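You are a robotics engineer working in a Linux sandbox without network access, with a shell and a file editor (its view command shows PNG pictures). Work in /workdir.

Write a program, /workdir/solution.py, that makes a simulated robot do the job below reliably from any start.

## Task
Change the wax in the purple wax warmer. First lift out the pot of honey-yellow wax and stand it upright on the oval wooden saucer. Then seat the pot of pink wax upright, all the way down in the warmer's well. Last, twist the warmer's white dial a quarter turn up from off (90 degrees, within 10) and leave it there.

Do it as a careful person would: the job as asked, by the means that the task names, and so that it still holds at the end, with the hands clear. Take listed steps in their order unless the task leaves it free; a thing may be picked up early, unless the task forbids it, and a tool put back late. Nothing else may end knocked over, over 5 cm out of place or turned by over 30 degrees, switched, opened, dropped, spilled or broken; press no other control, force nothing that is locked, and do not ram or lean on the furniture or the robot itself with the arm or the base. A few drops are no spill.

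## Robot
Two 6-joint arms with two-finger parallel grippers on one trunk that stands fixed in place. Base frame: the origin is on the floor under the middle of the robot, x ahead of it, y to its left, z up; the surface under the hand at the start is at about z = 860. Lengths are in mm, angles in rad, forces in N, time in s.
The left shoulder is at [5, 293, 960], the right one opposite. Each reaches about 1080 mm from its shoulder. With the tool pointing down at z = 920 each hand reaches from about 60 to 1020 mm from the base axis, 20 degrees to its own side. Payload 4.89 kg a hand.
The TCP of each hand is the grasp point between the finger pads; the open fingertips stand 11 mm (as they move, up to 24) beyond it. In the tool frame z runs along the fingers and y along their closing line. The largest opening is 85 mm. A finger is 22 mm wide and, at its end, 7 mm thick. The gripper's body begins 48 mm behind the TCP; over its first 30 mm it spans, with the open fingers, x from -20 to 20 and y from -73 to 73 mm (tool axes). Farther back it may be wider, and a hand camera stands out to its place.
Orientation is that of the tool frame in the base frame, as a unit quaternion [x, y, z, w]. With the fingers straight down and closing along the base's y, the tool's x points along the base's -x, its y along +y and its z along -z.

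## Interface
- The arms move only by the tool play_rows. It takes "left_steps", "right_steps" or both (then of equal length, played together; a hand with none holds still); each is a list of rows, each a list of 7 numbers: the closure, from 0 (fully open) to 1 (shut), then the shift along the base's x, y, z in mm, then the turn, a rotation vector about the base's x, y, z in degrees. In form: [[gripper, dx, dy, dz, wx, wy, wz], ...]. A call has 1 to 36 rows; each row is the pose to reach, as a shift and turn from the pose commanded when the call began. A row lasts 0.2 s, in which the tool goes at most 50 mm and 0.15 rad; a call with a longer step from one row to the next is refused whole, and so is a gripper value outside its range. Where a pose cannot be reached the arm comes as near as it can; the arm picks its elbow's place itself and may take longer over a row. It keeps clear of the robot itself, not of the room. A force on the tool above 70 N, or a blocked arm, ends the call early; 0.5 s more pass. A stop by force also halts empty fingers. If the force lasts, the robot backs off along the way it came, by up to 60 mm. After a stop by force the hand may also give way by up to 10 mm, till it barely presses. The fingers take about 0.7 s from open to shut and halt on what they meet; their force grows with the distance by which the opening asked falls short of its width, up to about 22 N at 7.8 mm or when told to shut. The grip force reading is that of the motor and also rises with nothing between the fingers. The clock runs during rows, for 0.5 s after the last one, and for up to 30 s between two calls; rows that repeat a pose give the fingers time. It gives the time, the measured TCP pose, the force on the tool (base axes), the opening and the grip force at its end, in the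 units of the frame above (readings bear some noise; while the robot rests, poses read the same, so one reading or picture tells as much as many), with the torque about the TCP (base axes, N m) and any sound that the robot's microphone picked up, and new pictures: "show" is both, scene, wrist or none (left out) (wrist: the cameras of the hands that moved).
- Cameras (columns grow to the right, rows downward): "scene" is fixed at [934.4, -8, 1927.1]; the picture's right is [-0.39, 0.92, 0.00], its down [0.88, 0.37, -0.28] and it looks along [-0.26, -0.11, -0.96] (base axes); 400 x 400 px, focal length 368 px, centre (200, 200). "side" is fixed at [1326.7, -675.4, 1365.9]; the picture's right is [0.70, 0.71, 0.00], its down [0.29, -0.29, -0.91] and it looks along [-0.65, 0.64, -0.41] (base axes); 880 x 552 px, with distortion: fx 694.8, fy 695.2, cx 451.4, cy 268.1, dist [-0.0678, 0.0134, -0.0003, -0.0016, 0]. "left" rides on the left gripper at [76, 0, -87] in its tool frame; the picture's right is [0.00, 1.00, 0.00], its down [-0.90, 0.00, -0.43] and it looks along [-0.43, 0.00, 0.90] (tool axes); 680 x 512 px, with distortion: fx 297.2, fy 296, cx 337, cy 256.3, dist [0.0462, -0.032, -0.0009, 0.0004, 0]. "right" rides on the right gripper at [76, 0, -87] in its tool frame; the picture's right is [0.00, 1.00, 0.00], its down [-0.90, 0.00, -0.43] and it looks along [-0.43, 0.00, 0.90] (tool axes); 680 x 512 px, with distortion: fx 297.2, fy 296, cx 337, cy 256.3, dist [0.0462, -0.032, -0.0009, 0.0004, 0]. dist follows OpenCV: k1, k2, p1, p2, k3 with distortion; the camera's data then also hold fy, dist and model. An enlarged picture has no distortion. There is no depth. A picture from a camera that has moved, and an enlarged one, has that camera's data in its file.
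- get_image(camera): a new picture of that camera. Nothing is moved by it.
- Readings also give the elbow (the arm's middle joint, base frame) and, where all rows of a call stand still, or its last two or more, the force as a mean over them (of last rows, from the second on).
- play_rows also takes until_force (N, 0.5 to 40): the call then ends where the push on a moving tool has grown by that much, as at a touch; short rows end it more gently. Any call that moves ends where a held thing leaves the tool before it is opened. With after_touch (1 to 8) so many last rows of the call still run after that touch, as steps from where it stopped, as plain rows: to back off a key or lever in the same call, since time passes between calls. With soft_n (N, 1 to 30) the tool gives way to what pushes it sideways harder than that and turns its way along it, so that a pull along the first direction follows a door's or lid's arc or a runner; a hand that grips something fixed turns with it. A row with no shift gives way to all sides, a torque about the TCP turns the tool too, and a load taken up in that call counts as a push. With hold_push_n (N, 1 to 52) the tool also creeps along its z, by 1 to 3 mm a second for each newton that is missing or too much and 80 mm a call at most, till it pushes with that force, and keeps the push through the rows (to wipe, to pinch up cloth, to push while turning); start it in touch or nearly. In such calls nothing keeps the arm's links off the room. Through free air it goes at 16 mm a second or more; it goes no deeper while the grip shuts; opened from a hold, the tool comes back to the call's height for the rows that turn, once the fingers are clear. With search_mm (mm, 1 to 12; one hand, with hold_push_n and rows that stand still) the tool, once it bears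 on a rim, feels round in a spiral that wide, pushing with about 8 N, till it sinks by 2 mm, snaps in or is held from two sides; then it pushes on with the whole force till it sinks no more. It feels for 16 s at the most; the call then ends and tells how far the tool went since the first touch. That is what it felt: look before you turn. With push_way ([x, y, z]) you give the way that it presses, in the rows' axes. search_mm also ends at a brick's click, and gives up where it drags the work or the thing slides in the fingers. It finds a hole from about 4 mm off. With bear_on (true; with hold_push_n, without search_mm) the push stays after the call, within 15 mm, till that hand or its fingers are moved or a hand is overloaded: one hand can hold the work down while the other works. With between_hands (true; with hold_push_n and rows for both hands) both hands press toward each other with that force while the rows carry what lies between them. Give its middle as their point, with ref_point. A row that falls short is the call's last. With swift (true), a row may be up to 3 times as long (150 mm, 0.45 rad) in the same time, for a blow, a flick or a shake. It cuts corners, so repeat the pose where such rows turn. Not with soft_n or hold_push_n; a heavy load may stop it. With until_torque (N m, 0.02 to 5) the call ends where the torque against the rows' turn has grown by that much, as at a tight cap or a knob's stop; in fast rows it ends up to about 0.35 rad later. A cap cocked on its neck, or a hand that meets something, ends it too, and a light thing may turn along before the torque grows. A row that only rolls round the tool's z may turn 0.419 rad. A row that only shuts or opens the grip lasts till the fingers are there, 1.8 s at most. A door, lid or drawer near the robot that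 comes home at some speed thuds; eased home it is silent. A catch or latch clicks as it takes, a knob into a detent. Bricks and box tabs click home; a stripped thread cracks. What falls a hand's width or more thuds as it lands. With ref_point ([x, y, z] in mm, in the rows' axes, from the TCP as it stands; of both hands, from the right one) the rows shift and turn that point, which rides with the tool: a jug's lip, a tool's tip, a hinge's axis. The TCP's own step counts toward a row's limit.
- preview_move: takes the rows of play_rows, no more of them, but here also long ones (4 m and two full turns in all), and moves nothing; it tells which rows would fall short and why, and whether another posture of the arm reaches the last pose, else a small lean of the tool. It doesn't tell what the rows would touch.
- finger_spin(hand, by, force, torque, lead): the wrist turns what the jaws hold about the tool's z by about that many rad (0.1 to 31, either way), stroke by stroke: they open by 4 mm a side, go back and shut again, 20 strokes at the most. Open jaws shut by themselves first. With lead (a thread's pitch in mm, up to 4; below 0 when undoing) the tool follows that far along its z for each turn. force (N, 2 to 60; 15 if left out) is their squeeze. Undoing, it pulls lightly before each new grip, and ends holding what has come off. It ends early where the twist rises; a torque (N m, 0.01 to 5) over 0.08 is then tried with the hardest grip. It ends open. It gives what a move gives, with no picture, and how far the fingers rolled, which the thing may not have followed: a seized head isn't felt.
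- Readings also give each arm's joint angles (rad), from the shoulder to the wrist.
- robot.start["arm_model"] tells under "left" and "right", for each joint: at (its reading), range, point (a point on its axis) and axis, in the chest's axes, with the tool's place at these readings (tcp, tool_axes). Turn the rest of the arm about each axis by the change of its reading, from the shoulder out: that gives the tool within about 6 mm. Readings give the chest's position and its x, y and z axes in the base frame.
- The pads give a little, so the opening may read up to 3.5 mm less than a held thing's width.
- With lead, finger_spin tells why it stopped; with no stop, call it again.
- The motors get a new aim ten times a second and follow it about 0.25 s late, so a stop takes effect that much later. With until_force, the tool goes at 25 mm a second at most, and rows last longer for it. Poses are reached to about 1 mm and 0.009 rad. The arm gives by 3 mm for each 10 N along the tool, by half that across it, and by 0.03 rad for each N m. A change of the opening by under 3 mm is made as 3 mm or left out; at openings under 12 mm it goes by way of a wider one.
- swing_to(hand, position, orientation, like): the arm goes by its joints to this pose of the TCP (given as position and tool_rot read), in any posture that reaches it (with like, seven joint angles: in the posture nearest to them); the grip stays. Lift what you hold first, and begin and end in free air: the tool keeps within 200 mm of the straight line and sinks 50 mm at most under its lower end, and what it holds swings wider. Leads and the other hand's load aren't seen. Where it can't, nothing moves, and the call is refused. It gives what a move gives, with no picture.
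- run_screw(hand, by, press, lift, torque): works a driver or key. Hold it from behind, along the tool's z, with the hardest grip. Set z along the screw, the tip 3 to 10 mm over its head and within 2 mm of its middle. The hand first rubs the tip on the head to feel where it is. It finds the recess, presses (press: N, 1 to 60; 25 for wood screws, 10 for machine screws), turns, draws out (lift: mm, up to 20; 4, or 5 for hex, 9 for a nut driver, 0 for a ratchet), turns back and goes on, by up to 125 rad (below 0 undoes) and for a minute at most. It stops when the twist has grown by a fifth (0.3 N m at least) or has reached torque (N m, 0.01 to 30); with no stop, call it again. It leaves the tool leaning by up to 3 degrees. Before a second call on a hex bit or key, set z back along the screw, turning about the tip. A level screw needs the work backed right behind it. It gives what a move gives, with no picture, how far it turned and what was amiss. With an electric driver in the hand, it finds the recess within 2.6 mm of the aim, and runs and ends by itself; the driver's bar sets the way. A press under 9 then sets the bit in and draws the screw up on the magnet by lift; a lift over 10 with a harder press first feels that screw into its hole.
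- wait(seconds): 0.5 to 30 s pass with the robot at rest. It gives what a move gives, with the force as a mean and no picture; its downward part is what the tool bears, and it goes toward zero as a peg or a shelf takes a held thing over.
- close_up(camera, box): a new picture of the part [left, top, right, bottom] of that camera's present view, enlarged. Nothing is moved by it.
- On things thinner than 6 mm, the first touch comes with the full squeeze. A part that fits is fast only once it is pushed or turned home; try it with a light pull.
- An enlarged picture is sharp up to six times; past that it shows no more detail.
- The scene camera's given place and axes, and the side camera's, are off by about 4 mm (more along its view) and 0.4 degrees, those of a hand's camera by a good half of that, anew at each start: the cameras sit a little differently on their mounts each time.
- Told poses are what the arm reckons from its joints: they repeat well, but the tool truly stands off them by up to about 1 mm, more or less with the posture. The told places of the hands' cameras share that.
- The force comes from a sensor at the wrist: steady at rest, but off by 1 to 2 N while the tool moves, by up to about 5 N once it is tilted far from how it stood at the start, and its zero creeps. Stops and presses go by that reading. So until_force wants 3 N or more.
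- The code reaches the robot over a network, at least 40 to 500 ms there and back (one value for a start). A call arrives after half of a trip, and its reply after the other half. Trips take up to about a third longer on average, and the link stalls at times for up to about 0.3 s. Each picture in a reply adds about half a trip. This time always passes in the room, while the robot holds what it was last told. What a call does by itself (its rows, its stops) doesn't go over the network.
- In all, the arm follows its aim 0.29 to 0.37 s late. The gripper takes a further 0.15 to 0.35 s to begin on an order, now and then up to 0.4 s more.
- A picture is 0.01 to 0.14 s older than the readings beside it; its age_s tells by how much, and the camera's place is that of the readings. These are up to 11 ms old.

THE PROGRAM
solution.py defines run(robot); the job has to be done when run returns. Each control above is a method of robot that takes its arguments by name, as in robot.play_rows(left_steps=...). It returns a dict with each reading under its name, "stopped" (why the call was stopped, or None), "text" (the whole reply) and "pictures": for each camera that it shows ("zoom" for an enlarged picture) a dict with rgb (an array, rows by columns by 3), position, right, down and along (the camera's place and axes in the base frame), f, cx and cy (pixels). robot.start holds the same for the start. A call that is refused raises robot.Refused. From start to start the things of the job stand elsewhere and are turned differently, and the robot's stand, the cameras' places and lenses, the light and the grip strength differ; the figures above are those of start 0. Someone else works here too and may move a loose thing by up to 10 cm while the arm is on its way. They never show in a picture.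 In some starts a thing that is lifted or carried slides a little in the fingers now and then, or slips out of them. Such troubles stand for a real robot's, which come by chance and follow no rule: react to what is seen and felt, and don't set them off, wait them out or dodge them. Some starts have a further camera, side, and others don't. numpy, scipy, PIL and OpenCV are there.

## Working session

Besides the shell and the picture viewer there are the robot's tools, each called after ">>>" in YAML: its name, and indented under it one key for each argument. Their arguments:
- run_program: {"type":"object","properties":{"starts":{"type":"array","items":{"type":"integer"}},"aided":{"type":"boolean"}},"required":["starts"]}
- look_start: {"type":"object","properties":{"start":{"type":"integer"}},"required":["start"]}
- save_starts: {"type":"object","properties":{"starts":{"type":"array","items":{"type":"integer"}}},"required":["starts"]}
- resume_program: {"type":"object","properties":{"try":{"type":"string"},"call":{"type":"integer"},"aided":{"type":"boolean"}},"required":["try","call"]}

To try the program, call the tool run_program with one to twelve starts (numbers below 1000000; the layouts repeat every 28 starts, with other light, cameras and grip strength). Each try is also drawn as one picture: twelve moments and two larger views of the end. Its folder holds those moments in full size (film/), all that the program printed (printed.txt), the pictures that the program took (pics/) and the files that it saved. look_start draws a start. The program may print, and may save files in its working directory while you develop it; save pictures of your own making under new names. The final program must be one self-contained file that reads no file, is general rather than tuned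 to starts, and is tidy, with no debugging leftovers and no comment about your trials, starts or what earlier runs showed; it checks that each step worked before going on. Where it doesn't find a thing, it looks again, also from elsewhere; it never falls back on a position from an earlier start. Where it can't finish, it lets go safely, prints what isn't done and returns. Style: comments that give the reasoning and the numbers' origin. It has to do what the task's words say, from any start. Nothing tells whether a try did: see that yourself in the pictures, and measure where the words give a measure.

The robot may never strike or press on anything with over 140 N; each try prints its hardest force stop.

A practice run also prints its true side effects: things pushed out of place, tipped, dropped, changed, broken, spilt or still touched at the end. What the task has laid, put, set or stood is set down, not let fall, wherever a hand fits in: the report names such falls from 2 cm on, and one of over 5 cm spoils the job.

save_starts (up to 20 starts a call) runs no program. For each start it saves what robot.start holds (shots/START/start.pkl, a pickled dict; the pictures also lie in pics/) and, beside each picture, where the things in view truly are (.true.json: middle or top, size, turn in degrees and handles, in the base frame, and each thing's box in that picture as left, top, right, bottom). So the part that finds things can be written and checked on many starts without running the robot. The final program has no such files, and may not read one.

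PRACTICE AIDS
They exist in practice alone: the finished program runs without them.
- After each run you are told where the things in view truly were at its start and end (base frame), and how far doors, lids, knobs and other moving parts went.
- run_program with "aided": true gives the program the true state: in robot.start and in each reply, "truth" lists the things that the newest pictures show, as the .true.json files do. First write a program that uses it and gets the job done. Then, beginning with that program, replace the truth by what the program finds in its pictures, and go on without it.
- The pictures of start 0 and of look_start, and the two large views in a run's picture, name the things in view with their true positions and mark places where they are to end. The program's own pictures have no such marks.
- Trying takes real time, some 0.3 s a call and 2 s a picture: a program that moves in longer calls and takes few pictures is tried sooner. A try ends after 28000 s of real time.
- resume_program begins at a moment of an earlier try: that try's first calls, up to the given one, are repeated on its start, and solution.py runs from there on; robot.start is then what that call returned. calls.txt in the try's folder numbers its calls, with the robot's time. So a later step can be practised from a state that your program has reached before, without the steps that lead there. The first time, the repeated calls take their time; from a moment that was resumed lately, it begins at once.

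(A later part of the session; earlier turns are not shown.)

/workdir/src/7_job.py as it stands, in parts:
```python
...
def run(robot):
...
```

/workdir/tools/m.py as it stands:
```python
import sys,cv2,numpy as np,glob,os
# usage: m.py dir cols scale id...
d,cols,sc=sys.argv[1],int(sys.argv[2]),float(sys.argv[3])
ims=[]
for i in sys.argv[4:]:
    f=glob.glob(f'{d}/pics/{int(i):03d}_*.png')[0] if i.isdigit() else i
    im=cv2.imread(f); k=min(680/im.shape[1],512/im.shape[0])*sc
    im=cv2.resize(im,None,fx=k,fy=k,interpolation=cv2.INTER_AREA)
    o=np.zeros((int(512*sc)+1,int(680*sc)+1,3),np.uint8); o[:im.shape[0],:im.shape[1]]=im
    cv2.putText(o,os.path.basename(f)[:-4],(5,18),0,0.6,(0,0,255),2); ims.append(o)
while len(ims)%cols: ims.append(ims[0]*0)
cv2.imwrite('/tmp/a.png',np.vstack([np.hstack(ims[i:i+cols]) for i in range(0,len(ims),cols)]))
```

>>> run_program:
  starts: [71,72,73,74,75,76,77,78]
  aided: true

```text
start 71: the program ran to its end; ended at 52 s after 39 calls; force stops 0; side effects: wax pot honey tipped; wax pot honey was dropped, not set down; picture: runs/010_start71/film.png
truly, at the start (base frame, mm): honey wax pot middle [1032.0, -184.0, 948.0], turned -45.0 degrees; soap saucer middle [535.0, -284.0, 864.0], turned 102.0 degrees; rose wax pot middle [810.0, -531.0, 915.0], turned 103.0 degrees; wax warmer well top [1032.0, -184.0, 894.0], turned -45.0 degrees; wax warmer dial middle [966.0, -250.0, 898.0], turned to 0.0 degrees (shut 0.0, open 180.0); skin care fridge door middle [620.0, 67.0, 991.0], turned to 0.0 degrees (shut 0.0, open 110.0); eye gel jar middle [672.0, 177.0, 1010.0], turned -45.0 degrees; jade face stone middle [535.0, -10.0, 864.0], turned -30.0 degrees; clay mask jar cap middle [601.0, -78.0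, 902.0], turned -45.0 degrees; skin care fridge middle [704.0, 152.0, 995.0], turned -45.0 degrees; clay mask jar middle [601.0, -78.0, 882.0], turned -45.0 degrees; jewellery chest bottom drawer middle [779.0, 227.0, 1285.0], slid to 0.0 (shut 0.0, open 90.0); jewellery chest middle drawer middle [779.0, 227.0, 1327.0], slid to 0.0 (shut 0.0, open 90.0)
truly, at the end (base frame, mm): honey wax pot middle [798.0, -256.0, 908.0], turned -51.0 degrees; soap saucer middle [535.0, -284.0, 864.0], turned 102.0 degrees; rose wax pot middle [810.0, -531.0, 915.0], turned 103.0 degrees; wax warmer well top [1032.0, -184.0, 894.0], turned -45.0 degrees; wax warmer dial middle [966.0, -250.0, 898.0], turned to 0.0 degrees (shut 0.0, open 180.0); skin care fridge door middle [620.0, 67.0, 991.0], turned to 0.0 degrees (shut 0.0, open 110.0); eye gel jar middle [672.0, 177.0, 1010.0], turned -45.0 degrees; jade face stone middle [535.0, -10.0, 864.0], turned -30.0 degrees; clay mask jar cap middle [601.0, -78.0, 902.0], turned -45.0 degrees; skin care fridge middle [704.0, 152.0, 995.0], turned -45.0 degrees; clay mask jar middle [601.0, -78.0, 882.0], turned -45.0 degrees; jewellery chest bottom drawer middle [779.0, 227.0, 1285.0], slid to 0.0 (shut 0.0, open 90.0); jewellery chest middle drawer middle [779.0, 227.0, 1327.0], slid to 0.0 (shut 0.0, open 90.0)
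truly, parts that move: wax warmer dial turns from 0 (shut) to 180 (open) degrees: 0 at the start, 0 to 0 on the way, 0 at the end; skin care fridge door turns from 0 (shut) to 110 (open) degrees: 0 at the start, 0 to 0 on the way, 0 at the end; jewellery chest bottom drawer slides from 0 (shut) to 90 (open) mm: 0 at the start, 0 to 0 on the way, 0 at the end; jewellery chest middle drawer slides from 0 (shut) to 90 (open) mm: 0 at the start, 0 to 0 on the way, 0 at the end; facial steamer nozzle turns from -25 (shut) to 20 (open) degrees: 0.2 at the start, 0.2 to 0.2 on the way, 0.2 at the end; facial steamer switch turns from -11 (shut) to 11 (open) degrees: -11 at the start, -11 to -11 on the way, -11 at the end
  DROP honey 98
  truth honey wax pot [798.0, -256.0, 908.0] tilt 88
Trying again: the pot of honey wax slipped out of the fingers.
Giving up: the pot of honey wax is nowhere to be seen.
Not done: stand the pot of honey wax on the saucer.
Not done: seat the pot of pink wax in the warmer.
Not done: turn the dial a quarter turn up.

start 72: the program ran to its end; ended at 56 s after 44 calls; force stops 0; side effects: none; picture: runs/010_start72/film.png
truly, at the start (base frame, mm): honey wax pot middle [1032.0, -113.0, 948.0], turned -45.0 degrees; soap saucer middle [607.0, -230.0, 864.0], turned -35.0 degrees; rose wax pot middle [762.0, -440.0, 915.0], turned -145.0 degrees; wax warmer well top [1032.0, -113.0, 894.0], turned -45.0 degrees; wax warmer dial middle [966.0, -180.0, 898.0], turned to 0.0 degrees (shut 0.0, open 180.0); skin care fridge door middle [620.0, 138.0, 991.0], turned to 0.0 degrees (shut 0.0, open 110.0); clay mask jar cap middle [601.0, -7.0, 902.0], turned -45.0 degrees; jade face stone middle [535.0, 61.0, 864.0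], turned -30.0 degrees; clay mask jar middle [601.0, -7.0, 882.0], turned -45.0 degrees; skin care fridge middle [704.0, 223.0, 995.0], turned -45.0 degrees; jewellery chest bottom drawer middle [779.0, 298.0, 1285.0], slid to 0.0 (shut 0.0, open 90.0); facial steamer nozzle middle [821.0, -13.0, 1044.0], turned to 0.2 degrees (shut -25.0, open 20.0); jewellery chest middle drawer middle [779.0, 298.0, 1327.0], slid to 0.0 (shut 0.0, open 90.0); jewellery chest middle [781.0, 301.0, 1335.0], turned -45.0 degrees; jewellery chest top drawer middle [779.0, 298.0, 1369.0], slid to 0.0 (shut 0.0, open 90.0); filling cup middle [728.0, -106.0, 903.0], turned -45.0 degrees
truly, at the end (base frame, mm): honey wax pot middle [976.0, -138.0, 1014.0], turned -47.0 degrees; soap saucer middle [607.0, -230.0, 864.0], turned -35.0 degrees; rose wax pot middle [762.0, -440.0, 915.0], turned -145.0 degrees; wax warmer dial middle [966.0, -179.0, 898.0], turned to 0.0 degrees (shut 0.0, open 180.0); skin care fridge door middle [620.0, 138.0, 991.0], turned to 0.0 degrees (shut 0.0, open 110.0); clay mask jar cap middle [601.0, -7.0, 902.0], turned -45.0 degrees; jade face stone middle [535.0, 61.0, 864.0], turned -30.0 degrees; clay mask jar middle [601.0, -7.0, 882.0], turned -45.0 degrees; skin care fridge middle [704.0, 223.0, 995.0], turned -45.0 degrees; jewellery chest bottom drawer middle [779.0, 298.0, 1285.0], slid to 0.0 (shut 0.0, open 90.0); facial steamer nozzle middle [821.0, -13.0, 1044.0], turned to 0.2 degrees (shut -25.0, open 20.0); jewellery chest middle drawer middle [779.0, 298.0, 1327.0], slid to 0.0 (shut 0.0, open 90.0); jewellery chest middle [781.0, 301.0, 1335.0], turned -45.0 degrees; jewellery chest top drawer middle [779.0, 298.0, 1369.0], slid to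 0.0 (shut 0.0, open 90.0); filling cup middle [728.0, -106.0, 903.0], turned -45.0 degrees; face wash bottle middle [876.0, 177.0, 1342.0], turned -46.0 degrees
truly, parts that move: wax warmer dial turns from 0 (shut) to 180 (open) degrees: 0 at the start, 0 to 0 on the way, 0 at the end; skin care fridge door turns from 0 (shut) to 110 (open) degrees: 0 at the start, 0 to 0 on the way, 0 at the end; jewellery chest bottom drawer slides from 0 (shut) to 90 (open) mm: 0 at the start, 0 to 0 on the way, 0 at the end; facial steamer nozzle turns from -25 (shut) to 20 (open) degrees: 0.2 at the start, 0.2 to 0.2 on the way, 0.2 at the end; jewellery chest middle drawer slides from 0 (shut) to 90 (open) mm: 0 at the start, 0 to 0 on the way, 0 at the end; jewellery chest top drawer slides from 0 (shut) to 90 (open) mm: 0 at the start, 0 to 0 on the way, 0 at the end; facial steamer switch turns from -11 (shut) to 11 (open) degrees: -11 at the start, -11 to -11 on the way, -11 at the end
  DROP honey 80
Trying again: the pot of honey wax slipped out of the fingers.
Giving up: the pot of honey wax is nowhere to be seen.
Not done: stand the pot of honey wax on the saucer.
Not done: seat the pot of pink wax in the warmer.
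Not done: turn the dial a quarter turn up.

start 73: the program ran to its end; ended at 63 s after 43 calls; force stops 0; side effects: none; picture: runs/010_start73/film.png
truly, at the start (base frame, mm): honey wax pot middle [1032.0, -184.0, 948.0], turned -45.0 degrees; soap saucer middle [621.0, -443.0, 864.0], turned 34.0 degrees; rose wax pot middle [763.0, -332.0, 915.0], turned -28.0 degrees; wax warmer well top [1032.0, -184.0, 894.0], turned -45.0 degrees; wax warmer dial middle [966.0, -250.0, 898.0], turned to 0.0 degrees (shut 0.0, open 180.0); skin care fridge door middle [620.0, 67.0, 991.0], turned to 0.0 degrees (shut 0.0, open 110.0); eye gel jar cap middle [672.0, 177.0, 1026.0], turned -45.0 degrees; eye gel jar middle [672.0, 177.0, 1010.0], turned -45.0 degrees; jade face stone middle [535.0, -10.0, 864.0], turned -30.0 degrees; clay mask jar cap middle [601.0, -78.0, 902.0], turned -45.0 degrees; serum bottle middle [728.0, 120.0, 1030.0], turned -45.0 degrees; clay mask jar middle [601.0, -78.0, 882.0], turned -45.0 degrees; skin care fridge middle [704.0, 152.0, 995.0], turned -45.0 degrees; jewellery chest bottom drawer middle [779.0, 227.0, 1285.0], slid to 0.0 (shut 0.0, open 90.0); jewellery chest middle drawer middle [779.0, 227.0, 1327.0], slid to 0.0 (shut 0.0, open 90.0)
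truly, at the end (base frame, mm): honey wax pot middle [1011.0, -246.0, 1014.0], turned -47.0 degrees; soap saucer middle [621.0, -443.0, 864.0], turned 34.0 degrees; rose wax pot middle [763.0, -332.0, 915.0], turned -28.0 degrees; wax warmer well top [1032.0, -184.0, 894.0], turned -45.0 degrees; wax warmer dial middle [966.0, -250.0, 898.0], turned to 0.0 degrees (shut 0.0, open 180.0); skin care fridge door middle [620.0, 67.0, 991.0], turned to 0.0 degrees (shut 0.0, open 110.0); eye gel jar cap middle [672.0, 177.0, 1026.0], turned -45.0 degrees; eye gel jar middle [672.0, 177.0, 1010.0], turned -45.0 degrees; jade face stone middle [535.0, -10.0, 864.0], turned -30.0 degrees; clay mask jar cap middle [601.0, -78.0, 902.0], turned -45.0 degrees; serum bottle middle [728.0, 120.0, 1030.0], turned -45.0 degrees; clay mask jar middle [601.0, -78.0, 882.0], turned -45.0 degrees; skin care fridge middle [704.0, 152.0, 995.0], turned -45.0 degrees; jewellery chest bottom drawer middle [779.0, 227.0, 1285.0], slid to 0.0 (shut 0.0, open 90.0); jewellery chest middle drawer middle [779.0, 227.0, 1327.0], slid to 0.0 (shut 0.0, open 90.0)
truly, parts that move: wax warmer dial turns from 0 (shut) to 180 (open) degrees: 0 at the start, 0 to 0 on the way, 0 at the end; skin care fridge door turns from 0 (shut) to 110 (open) degrees: 0 at the start, 0 to 0 on the way, 0 at the end; jewellery chest bottom drawer slides from 0 (shut) to 90 (open) mm: 0 at the start, 0 to 0 on the way, 0 at the end; jewellery chest middle drawer slides from 0 (shut) to 90 (open) mm: 0 at the start, 0 to 0 on the way, 0 at the end; facial steamer nozzle turns from -25 (shut) to 20 (open) degrees: 0.2 at the start, 0.2 to 0.2 on the way, 0.2 at the end; facial steamer switch turns from -11 (shut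) to 11 (open) degrees: -11 at the start, -11 to -11 on the way, -11 at the end
  DROP honey 79
Trying again: the pot of honey wax slipped out of the fingers.
Giving up: the pot of honey wax is nowhere to be seen.
Not done: stand the pot of honey wax on the saucer.
Not done: seat the pot of pink wax in the warmer.
Not done: turn the dial a quarter turn up.

start 74: the program ran to its end; ended at 94 s after 56 calls; force stops 0; side effects: none; picture: runs/010_start74/film.png
truly, at the start (base frame, mm): honey wax pot middle [997.0, -148.0, 948.0], turned -45.0 degrees; soap saucer middle [405.0, -185.0, 864.0], turned 63.0 degrees; rose wax pot middle [756.0, -487.0, 915.0], turned 17.0 degrees; wax warmer well top [997.0, -148.0, 894.0], turned -45.0 degrees; wax warmer dial middle [931.0, -215.0, 898.0], turned to 0.0 degrees (shut 0.0, open 180.0); skin care fridge door middle [584.0, 103.0, 991.0], turned to 0.0 degrees (shut 0.0, open 110.0); clay mask jar cap middle [566.0, -42.0, 902.0], turned -45.0 degrees; skin care fridge middle [668.0, 187.0, 995.0], turned -45.0 degrees; jade face stone middle [500.0, 26.0, 864.0], turned -30.0 degrees; clay mask jar middle [566.0, -42.0, 882.0], turned -45.0 degrees; facial steamer nozzle middle [786.0, -49.0, 1044.0], turned to 0.2 degrees (shut -25.0, open 20.0); jewellery chest bottom drawer middle [743.0, 263.0, 1285.0], slid to 0.0 (shut 0.0, open 90.0); jewellery chest middle drawer middle [743.0, 263.0, 1327.0], slid to 0.0 (shut 0.0, open 90.0); jewellery chest middle [746.0, 265.0, 1335.0], turned -45.0 degrees; face wash bottle middle [841.0, 141.0, 1342.0], turned -46.0 degrees; filling cup middle [693.0, -141.0, 903.0], turned -45.0 degrees
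truly, at the end (base frame, mm): honey wax pot middle [405.0, -184.0, 924.0], turned 2.0 degrees; soap saucer middle [405.0, -185.0, 864.0], turned 63.0 degrees; rose wax pot middle [850.0, -243.0, 908.0], turned -54.0 degrees; wax warmer well top [997.0, -148.0, 894.0], turned -45.0 degrees; wax warmer dial middle [931.0, -215.0, 898.0], turned to 0.0 degrees (shut 0.0, open 180.0); skin care fridge door middle [584.0, 103.0, 991.0], turned to 0.0 degrees (shut 0.0, open 110.0); clay mask jar cap middle [566.0, -42.0, 902.0], turned -45.0 degrees; skin care fridge middle [668.0, 187.0, 995.0], turned -45.0 degrees; jade face stone middle [500.0, 26.0, 864.0], turned -30.0 degrees; clay mask jar middle [566.0, -42.0, 882.0], turned -45.0 degrees; facial steamer nozzle middle [786.0, -49.0, 1044.0], turned to 0.2 degrees (shut -25.0, open 20.0); jewellery chest bottom drawer middle [743.0, 263.0, 1285.0], slid to 0.0 (shut 0.0, open 90.0); jewellery chest middle drawer middle [743.0, 263.0, 1327.0], slid to 0.0 (shut 0.0, open 90.0); jewellery chest middle [746.0, 265.0, 1335.0], turned -45.0 degrees; face wash bottle middle [841.0, 141.0, 1342.0], turned -46.0 degrees; filling cup middle [693.0, -141.0, 903.0], turned -45.0 degrees
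truly, parts that move: wax warmer dial turns from 0 (shut) to 180 (open) degrees: 0 at the start, 0 to 0 on the way, 0 at the end; skin care fridge door turns from 0 (shut) to 110 (open) degrees: 0 at the start, 0 to 0 on the way, 0 at the end; facial steamer nozzle turns from -25 (shut) to 20 (open) degrees: 0.2 at the start, 0.2 to 0.2 on the way, 0.2 at the end; jewellery chest bottom drawer slides from 0 (shut) to 90 (open) mm: 0 at the start, 0 to 0 on the way, 0 at the end; jewellery chest middle drawer slides from 0 (shut) to 90 (open) mm: 0 at the start, 0 to 0 on the way, 0 at the end; facial steamer switch turns from -11 (shut) to 11 (open) degrees: -11 at the start, -11 to -11 on the way, -11 at the end
Done: stand the pot of honey wax on the saucer.
  DROP pink 116
  truth rose wax pot [850.0, -243.0, 908.0] tilt 88
Trying again: the pot of pink wax slipped out of the fingers.
Giving up: the pot of pink wax is nowhere to be seen.
Not done: seat the pot of pink wax in the warmer.
Not done: turn the dial a quarter turn up.

start 75: the program ran to its end; ended at 72 s after 39 calls; force stops 0; side effects: wax pot honey tipped; wax pot honey was dropped, not set down; picture: runs/010_start75/film.png
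truly, at the start (base frame, mm): honey wax pot middle [997.0, -148.0, 948.0], turned -45.0 degrees; soap saucer middle [421.0, -238.0, 864.0], turned -122.0 degrees; rose wax pot middle [703.0, -345.0, 915.0], turned 19.0 degrees; wax warmer well top [997.0, -148.0, 894.0], turned -45.0 degrees; wax warmer dial middle [931.0, -215.0, 898.0], turned to 0.0 degrees (shut 0.0, open 180.0); skin care fridge door middle [584.0, 103.0, 991.0], turned to 0.0 degrees (shut 0.0, open 110.0); eye gel jar cap middle [636.0, 212.0, 1026.0], turned -45.0 degrees; eye gel jar middle [636.0, 212.0, 1010.0], turned -45.0 degrees; serum bottle middle [693.0, 156.0, 1030.0], turned -45.0 degrees; skin care fridge middle [668.0, 187.0, 995.0], turned -45.0 degrees; clay mask jar cap middle [566.0, -42.0, 902.0], turned -45.0 degrees; jade face stone middle [500.0, 26.0, 864.0], turned -30.0 degrees; jewellery chest bottom drawer middle [743.0, 263.0, 1285.0], slid to 0.0 (shut 0.0, open 90.0); clay mask jar middle [566.0, -42.0, 882.0], turned -45.0 degrees; jewellery chest middle drawer middle [743.0, 263.0, 1327.0], slid to 0.0 (shut 0.0, open 90.0); jewellery chest middle [746.0, 265.0, 1335.0], turned -45.0 degrees
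truly, at the end (base frame, mm): honey wax pot middle [856.0, -359.0, 908.0], turned 28.0 degrees; soap saucer middle [421.0, -238.0, 864.0], turned -122.0 degrees; rose wax pot middle [703.0, -345.0, 915.0], turned 19.0 degrees; wax warmer well top [997.0, -148.0, 894.0], turned -45.0 degrees; wax warmer dial middle [931.0, -215.0, 898.0], turned to 0.0 degrees (shut 0.0, open 180.0); skin care fridge door middle [584.0, 103.0, 991.0], turned to 0.0 degrees (shut 0.0, open 110.0); eye gel jar cap middle [636.0, 212.0, 1026.0], turned -45.0 degrees; eye gel jar middle [636.0, 212.0, 1010.0], turned -45.0 degrees; serum bottle middle [693.0, 156.0, 1030.0], turned -45.0 degrees; skin care fridge middle [668.0, 187.0, 995.0], turned -45.0 degrees; clay mask jar cap middle [566.0, -42.0, 902.0], turned -45.0 degrees; jade face stone middle [500.0, 26.0, 864.0], turned -30.0 degrees; jewellery chest bottom drawer middle [743.0, 263.0, 1285.0], slid to 0.0 (shut 0.0, open 90.0); clay mask jar middle [566.0, -42.0, 882.0], turned -45.0 degrees; jewellery chest middle drawer middle [743.0, 263.0, 1327.0], slid to 0.0 (shut 0.0, open 90.0); jewellery chest middle [746.0, 265.0, 1335.0], turned -45.0 degrees
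truly, parts that move: wax warmer dial turns from 0 (shut) to 180 (open) degrees: 0 at the start, 0 to 0 on the way, 0 at the end; skin care fridge door turns from 0 (shut) to 110 (open) degrees: 0 at the start, 0 to 0 on the way, 0 at the end; jewellery chest bottom drawer slides from 0 (shut) to 90 (open) mm: 0 at the start, 0 to 0 on the way, 0 at the end; jewellery chest middle drawer slides from 0 (shut) to 90 (open) mm: 0 at the start, 0 to 0 on the way, 0 at the end; facial steamer nozzle turns from -25 (shut) to 20 (open) degrees: 0.2 at the start, 0.2 to 0.2 on the way, 0.2 at the end
  DROP honey 119
  truth honey wax pot [856.0, -359.0, 908.0] tilt 88
Trying again: the pot of honey wax slipped out of the fingers.
Giving up: the pot of honey wax is nowhere to be seen.
Not done: stand the pot of honey wax on the saucer.
Not done: seat the pot of pink wax in the warmer.
Not done: turn the dial a quarter turn up.

start 76: the program ran to its end; ended at 87 s after 53 calls; force stops 0; side effects: none; picture: runs/010_start76/film.png
truly, at the start (base frame, mm): honey wax pot middle [997.0, -148.0, 948.0], turned -45.0 degrees; soap saucer middle [752.0, -415.0, 864.0], turned 138.0 degrees; rose wax pot middle [822.0, -209.0, 915.0], turned 0.0 degrees; wax warmer well top [997.0, -148.0, 894.0], turned -45.0 degrees; wax warmer dial middle [931.0, -215.0, 898.0], turned to 0.0 degrees (shut 0.0, open 180.0); skin care fridge door middle [584.0, 103.0, 991.0], turned to 0.0 degrees (shut 0.0, open 110.0); clay mask jar cap middle [566.0, -42.0, 902.0], turned -45.0 degrees; jade face stone middle [500.0, 26.0, 864.0], turned -30.0 degrees; skin care fridge middle [668.0, 187.0, 995.0], turned -45.0 degrees; clay mask jar middle [566.0, -42.0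, 882.0], turned -45.0 degrees; facial steamer nozzle middle [786.0, -49.0, 1044.0], turned to 0.2 degrees (shut -25.0, open 20.0); jewellery chest bottom drawer middle [743.0, 263.0, 1285.0], slid to 0.0 (shut 0.0, open 90.0); jewellery chest middle drawer middle [743.0, 263.0, 1327.0], slid to 0.0 (shut 0.0, open 90.0); facial steamer switch middle [763.0, -26.0, 902.0], turned to -11.0 degrees (shut -11.0, open 11.0); filling cup middle [693.0, -141.0, 903.0], turned -45.0 degrees; jewellery chest middle [746.0, 265.0, 1335.0], turned -45.0 degrees
truly, at the end (base frame, mm): honey wax pot middle [754.0, -414.0, 924.0], turned -44.0 degrees; soap saucer middle [752.0, -415.0, 864.0], turned 138.0 degrees; rose wax pot middle [957.0, -144.0, 1013.0], turned -22.0 degrees; wax warmer dial middle [930.0, -215.0, 898.0], turned to 0.0 degrees (shut 0.0, open 180.0); skin care fridge door middle [584.0, 103.0, 991.0], turned to 0.0 degrees (shut 0.0, open 110.0); clay mask jar cap middle [566.0, -42.0, 902.0], turned -45.0 degrees; jade face stone middle [500.0, 26.0, 864.0], turned -30.0 degrees; skin care fridge middle [668.0, 187.0, 995.0], turned -45.0 degrees; clay mask jar middle [566.0, -42.0, 882.0], turned -45.0 degrees; facial steamer nozzle middle [786.0, -49.0, 1044.0], turned to 0.2 degrees (shut -25.0, open 20.0); jewellery chest bottom drawer middle [743.0, 263.0, 1285.0], slid to 0.0 (shut 0.0, open 90.0); jewellery chest middle drawer middle [743.0, 263.0, 1327.0], slid to 0.0 (shut 0.0, open 90.0); facial steamer switch middle [763.0, -26.0, 902.0], turned to -11.0 degrees (shut -11.0, open 11.0); filling cup middle [693.0, -141.0, 903.0], turned -45.0 degrees; jewellery chest middle [746.0, 265.0, 1335.0], turned -45.0 degrees; jewellery chest top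 drawer middle [743.0, 263.0, 1369.0], slid to 0.0 (shut 0.0, open 90.0)
truly, parts that move: wax warmer dial turns from 0 (shut) to 180 (open) degrees: 0 at the start, 0 to 0 on the way, 0 at the end; skin care fridge door turns from 0 (shut) to 110 (open) degrees: 0 at the start, 0 to 0 on the way, 0 at the end; facial steamer nozzle turns from -25 (shut) to 20 (open) degrees: 0.2 at the start, 0.2 to 0.2 on the way, 0.2 at the end; jewellery chest bottom drawer slides from 0 (shut) to 90 (open) mm: 0 at the start, 0 to 0 on the way, 0 at the end; jewellery chest middle drawer slides from 0 (shut) to 90 (open) mm: 0 at the start, 0 to 0 on the way, 0 at the end; facial steamer switch turns from -11 (shut) to 11 (open) degrees: -11 at the start, -11 to -11 on the way, -11 at the end; jewellery chest top drawer slides from 0 (shut) to 90 (open) mm: 0 at the start, 0 to 0 on the way, 0 at the end
Done: stand the pot of honey wax on the saucer.
  DROP pink 52
Trying again: the pot of pink wax slipped out of the fingers.
Giving up: there is no room to move the pot of pink wax.
Not done: seat the pot of pink wax in the warmer.
Not done: turn the dial a quarter turn up.

start 77: the program ran to its end; ended at 142 s after 101 calls; force stops 0; side effects: none; picture: runs/010_start77/film.png
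truly, at the start (base frame, mm): honey wax pot middle [997.0, -148.0, 948.0], turned -45.0 degrees; soap saucer middle [742.0, -489.0, 864.0], turned -70.0 degrees; rose wax pot middle [805.0, -262.0, 915.0], turned -148.0 degrees; wax warmer well top [997.0, -148.0, 894.0], turned -45.0 degrees; wax warmer dial middle [931.0, -215.0, 898.0], turned to 0.0 degrees (shut 0.0, open 180.0); skin care fridge door middle [584.0, 103.0, 991.0], turned to 0.0 degrees (shut 0.0, open 110.0); clay mask jar cap middle [566.0, -42.0, 902.0], turned -45.0 degrees; jade face stone middle [500.0, 26.0, 864.0], turned -30.0 degrees; eye gel jar middle [636.0, 212.0, 1010.0], turned -45.0 degrees; clay mask jar middle [566.0, -42.0, 882.0], turned -45.0 degrees; skin care fridge middle [668.0, 187.0, 995.0], turned -45.0 degrees; jewellery chest bottom drawer middle [743.0, 263.0, 1285.0], slid to 0.0 (shut 0.0, open 90.0); facial steamer nozzle middle [786.0, -49.0, 1044.0], turned to 0.2 degrees (shut -25.0, open 20.0); jewellery chest middle drawer middle [743.0, 263.0, 1327.0], slid to 0.0 (shut 0.0, open 90.0)
truly, at the end (base frame, mm): honey wax pot middle [744.0, -489.0, 924.0], turned -44.0 degrees; soap saucer middle [742.0, -489.0, 864.0], turned -70.0 degrees; rose wax pot middle [879.0, -376.0, 908.0], turned 26.0 degrees; wax warmer well top [997.0, -148.0, 894.0], turned -45.0 degrees; wax warmer dial middle [931.0, -215.0, 898.0], turned to 0.0 degrees (shut 0.0, open 180.0); skin care fridge door middle [584.0, 103.0, 991.0], turned to 0.0 degrees (shut 0.0, open 110.0); clay mask jar cap middle [566.0, -42.0, 902.0], turned -45.0 degrees; jade face stone middle [500.0, 26.0, 864.0], turned -30.0 degrees; eye gel jar middle [636.0, 212.0, 1010.0], turned -45.0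 degrees; clay mask jar middle [566.0, -42.0, 882.0], turned -45.0 degrees; skin care fridge middle [668.0, 187.0, 995.0], turned -45.0 degrees; jewellery chest bottom drawer middle [743.0, 263.0, 1285.0], slid to 0.0 (shut 0.0, open 90.0); facial steamer nozzle middle [786.0, -49.0, 1044.0], turned to 0.2 degrees (shut -25.0, open 20.0); jewellery chest middle drawer middle [743.0, 263.0, 1327.0], slid to 0.0 (shut 0.0, open 90.0)
truly, parts that move: wax warmer dial turns from 0 (shut) to 180 (open) degrees: 0 at the start, 0 to 0 on the way, 0 at the end; skin care fridge door turns from 0 (shut) to 110 (open) degrees: 0 at the start, 0 to 0 on the way, 0 at the end; jewellery chest bottom drawer slides from 0 (shut) to 90 (open) mm: 0 at the start, 0 to 0 on the way, 0 at the end; facial steamer nozzle turns from -25 (shut) to 20 (open) degrees: 0.2 at the start, 0.2 to 0.2 on the way, 0.2 at the end; jewellery chest middle drawer slides from 0 (shut) to 90 (open) mm: 0 at the start, 0 to 0 on the way, 0 at the end; facial steamer switch turns from -11 (shut) to 11 (open) degrees: -11 at the start, -11 to -11 on the way, -11 at the end; nail lamp start button slides from 0 (shut) to 4 (open) mm: -0 at the start, -0 to -0 on the way, -0 at the end; night mask tube flip top turns from 0 (shut) to 150 (open) degrees: -0 at the start, -0 to -0 on the way, -0 at the end
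Done: stand the pot of honey wax on the saucer.
Trying again: the pot of pink wax slipped out of the fingers.
Trying again: the pot of pink wax slipped out of the fingers.
Trying again: the pot of pink wax slipped out of the fingers.
  DROP pink 83
  truth rose wax pot [879.0, -376.0, 908.0] tilt 88
Trying again: the pot of pink wax slipped out of the fingers.
Giving up: the pot of pink wax is nowhere to be seen.
Not done: seat the pot of pink wax in the warmer.
Not done: turn the dial a quarter turn up.

start 78: the program ran to its end; ended at 52 s after 39 calls; force stops 0; side effects: wax pot honey tipped; wax pot honey was dropped, not set down; picture: runs/010_start78/film.png
truly, at the start (base frame, mm): honey wax pot middle [1068.0, -148.0, 948.0], turned -45.0 degrees; soap saucer middle [503.0, -274.0, 864.0], turned -49.0 degrees; rose wax pot middle [709.0, -288.0, 915.0], turned -179.0 degrees; wax warmer well top [1068.0, -148.0, 894.0], turned -45.0 degrees; wax warmer dial middle [1001.0, -215.0, 898.0], turned to 0.0 degrees (shut 0.0, open 180.0); skin care fridge door middle [655.0, 103.0, 991.0], turned to 0.0 degrees (shut 0.0, open 110.0); jade face stone middle [570.0, 26.0, 864.0], turned -30.0 degrees; clay mask jar cap middle [636.0, -42.0, 902.0], turned -45.0 degrees; clay mask jar middle [636.0, -42.0, 882.0], turned -45.0 degrees
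truly, at the end (base frame, mm): honey wax pot middle [914.0, -373.0, 904.0], turned -47.0 degrees; soap saucer middle [503.0, -274.0, 864.0], turned -49.0 degrees; rose wax pot middle [709.0, -288.0, 915.0], turned -179.0 degrees; wax warmer well top [1068.0, -148.0, 894.0], turned -45.0 degrees; wax warmer dial middle [1001.0, -215.0, 898.0], turned to 0.0 degrees (shut 0.0, open 180.0); skin care fridge door middle [655.0, 103.0, 991.0], turned to 0.0 degrees (shut 0.0, open 110.0); jade face stone middle [570.0, 26.0, 864.0], turned -30.0 degrees; clay mask jar cap middle [636.0, -42.0, 902.0], turned -45.0 degrees; clay mask jar middle [636.0, -42.0, 882.0], turned -45.0 degrees
truly, parts that move: wax warmer dial turns from 0 (shut) to 180 (open) degrees: 0 at the start, 0 to 0 on the way, 0 at the end; skin care fridge door turns from 0 (shut) to 110 (open) degrees: 0 at the start, 0 to 0 on the way, 0 at the end; facial steamer nozzle turns from -25 (shut) to 20 (open) degrees: 0.2 at the start, 0.2 to 0.2 on the way, 0.2 at the end; facial steamer switch turns from -11 (shut) to 11 (open) degrees: -11 at the start, -11 to -11 on the way, -11 at the end
  DROP honey 104
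  truth honey wax pot [914.0, -373.0, 904.0] tilt 146
Trying again: the pot of honey wax slipped out of the fingers.
Giving up: the pot of honey wax is nowhere to be seen.
Not done: stand the pot of honey wax on the saucer.
Not done: seat the pot of pink wax in the warmer.
Not done: turn the dial a quarter turn up.
```

```bash
cd /workdir; for s in 71 72 74 75 76 77 78; do ls runs/010_start$s/pics/*.png | xargs -n1 basename | tr '\n' ' ' | sed 's/.png//g' | awk '{for(i=NF-17;i<=NF;i++) printf "%s ", $i; print ""}'; done; python - <<'E'
import glob,subprocess
fs=[]
for s in (71,72,74,75,76,78):
    log=open(f'runs/010_start{s}/log.txt').read()
    n=int(log[log.rindex('DROP'):].split('view #')[1].split()[0])
    w=[p for p in sorted(glob.glob(f'runs/010_start{s}/pics/*_right.png')) if '/000_' not in p][n]
    sc=[p for p in sorted(glob.glob(f'runs/010_start{s}/pics/*_scene.png')) if p>w][0]
    fs+=[w,sc]
subprocess.run(['python','tools/m.py','x','4','0.6',*fs])
E
```

```text
004_zoom 005_zoom 008_right 009_scene 011_right 020_scene 024_right 025_scene 026_side 030_right 031_scene 032_side 035_right 036_scene 037_side 041_right 042_scene 043_side 
020_scene 024_right 025_scene 026_zoom 027_side 031_right 032_scene 033_zoom 034_side 035_zoom 039_right 040_scene 041_zoom 042_side 046_right 047_scene 048_zoom 049_side 
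024_right 027_right 028_scene 030_right 037_right 042_scene 046_right 047_scene 048_side 052_right 053_scene 054_side 058_right 059_scene 060_side 064_right 065_scene 066_side 
004_zoom 005_zoom 008_right 009_scene 011_right 021_scene 025_right 026_scene 027_side 031_right 032_scene 033_side 037_right 038_scene 039_side 043_right 044_scene 045_side 
018_right 024_right 027_right 028_scene 030_right 036_right 041_scene 045_right 046_scene 047_zoom 048_side 052_right 053_scene 054_zoom 055_side 059_right 061_right 062_scene 
088_scene 091_right 092_scene 093_zoom 094_side 095_zoom 099_right 100_scene 101_side 102_zoom 105_right 106_scene 107_side 108_zoom 111_right 112_scene 113_side 114_zoom 
004_zoom 005_zoom 008_right 009_scene 011_right 020_scene 023_right 024_scene 025_side 029_right 030_scene 031_side 034_right 035_scene 036_side 040_right 041_scene 042_side 
```

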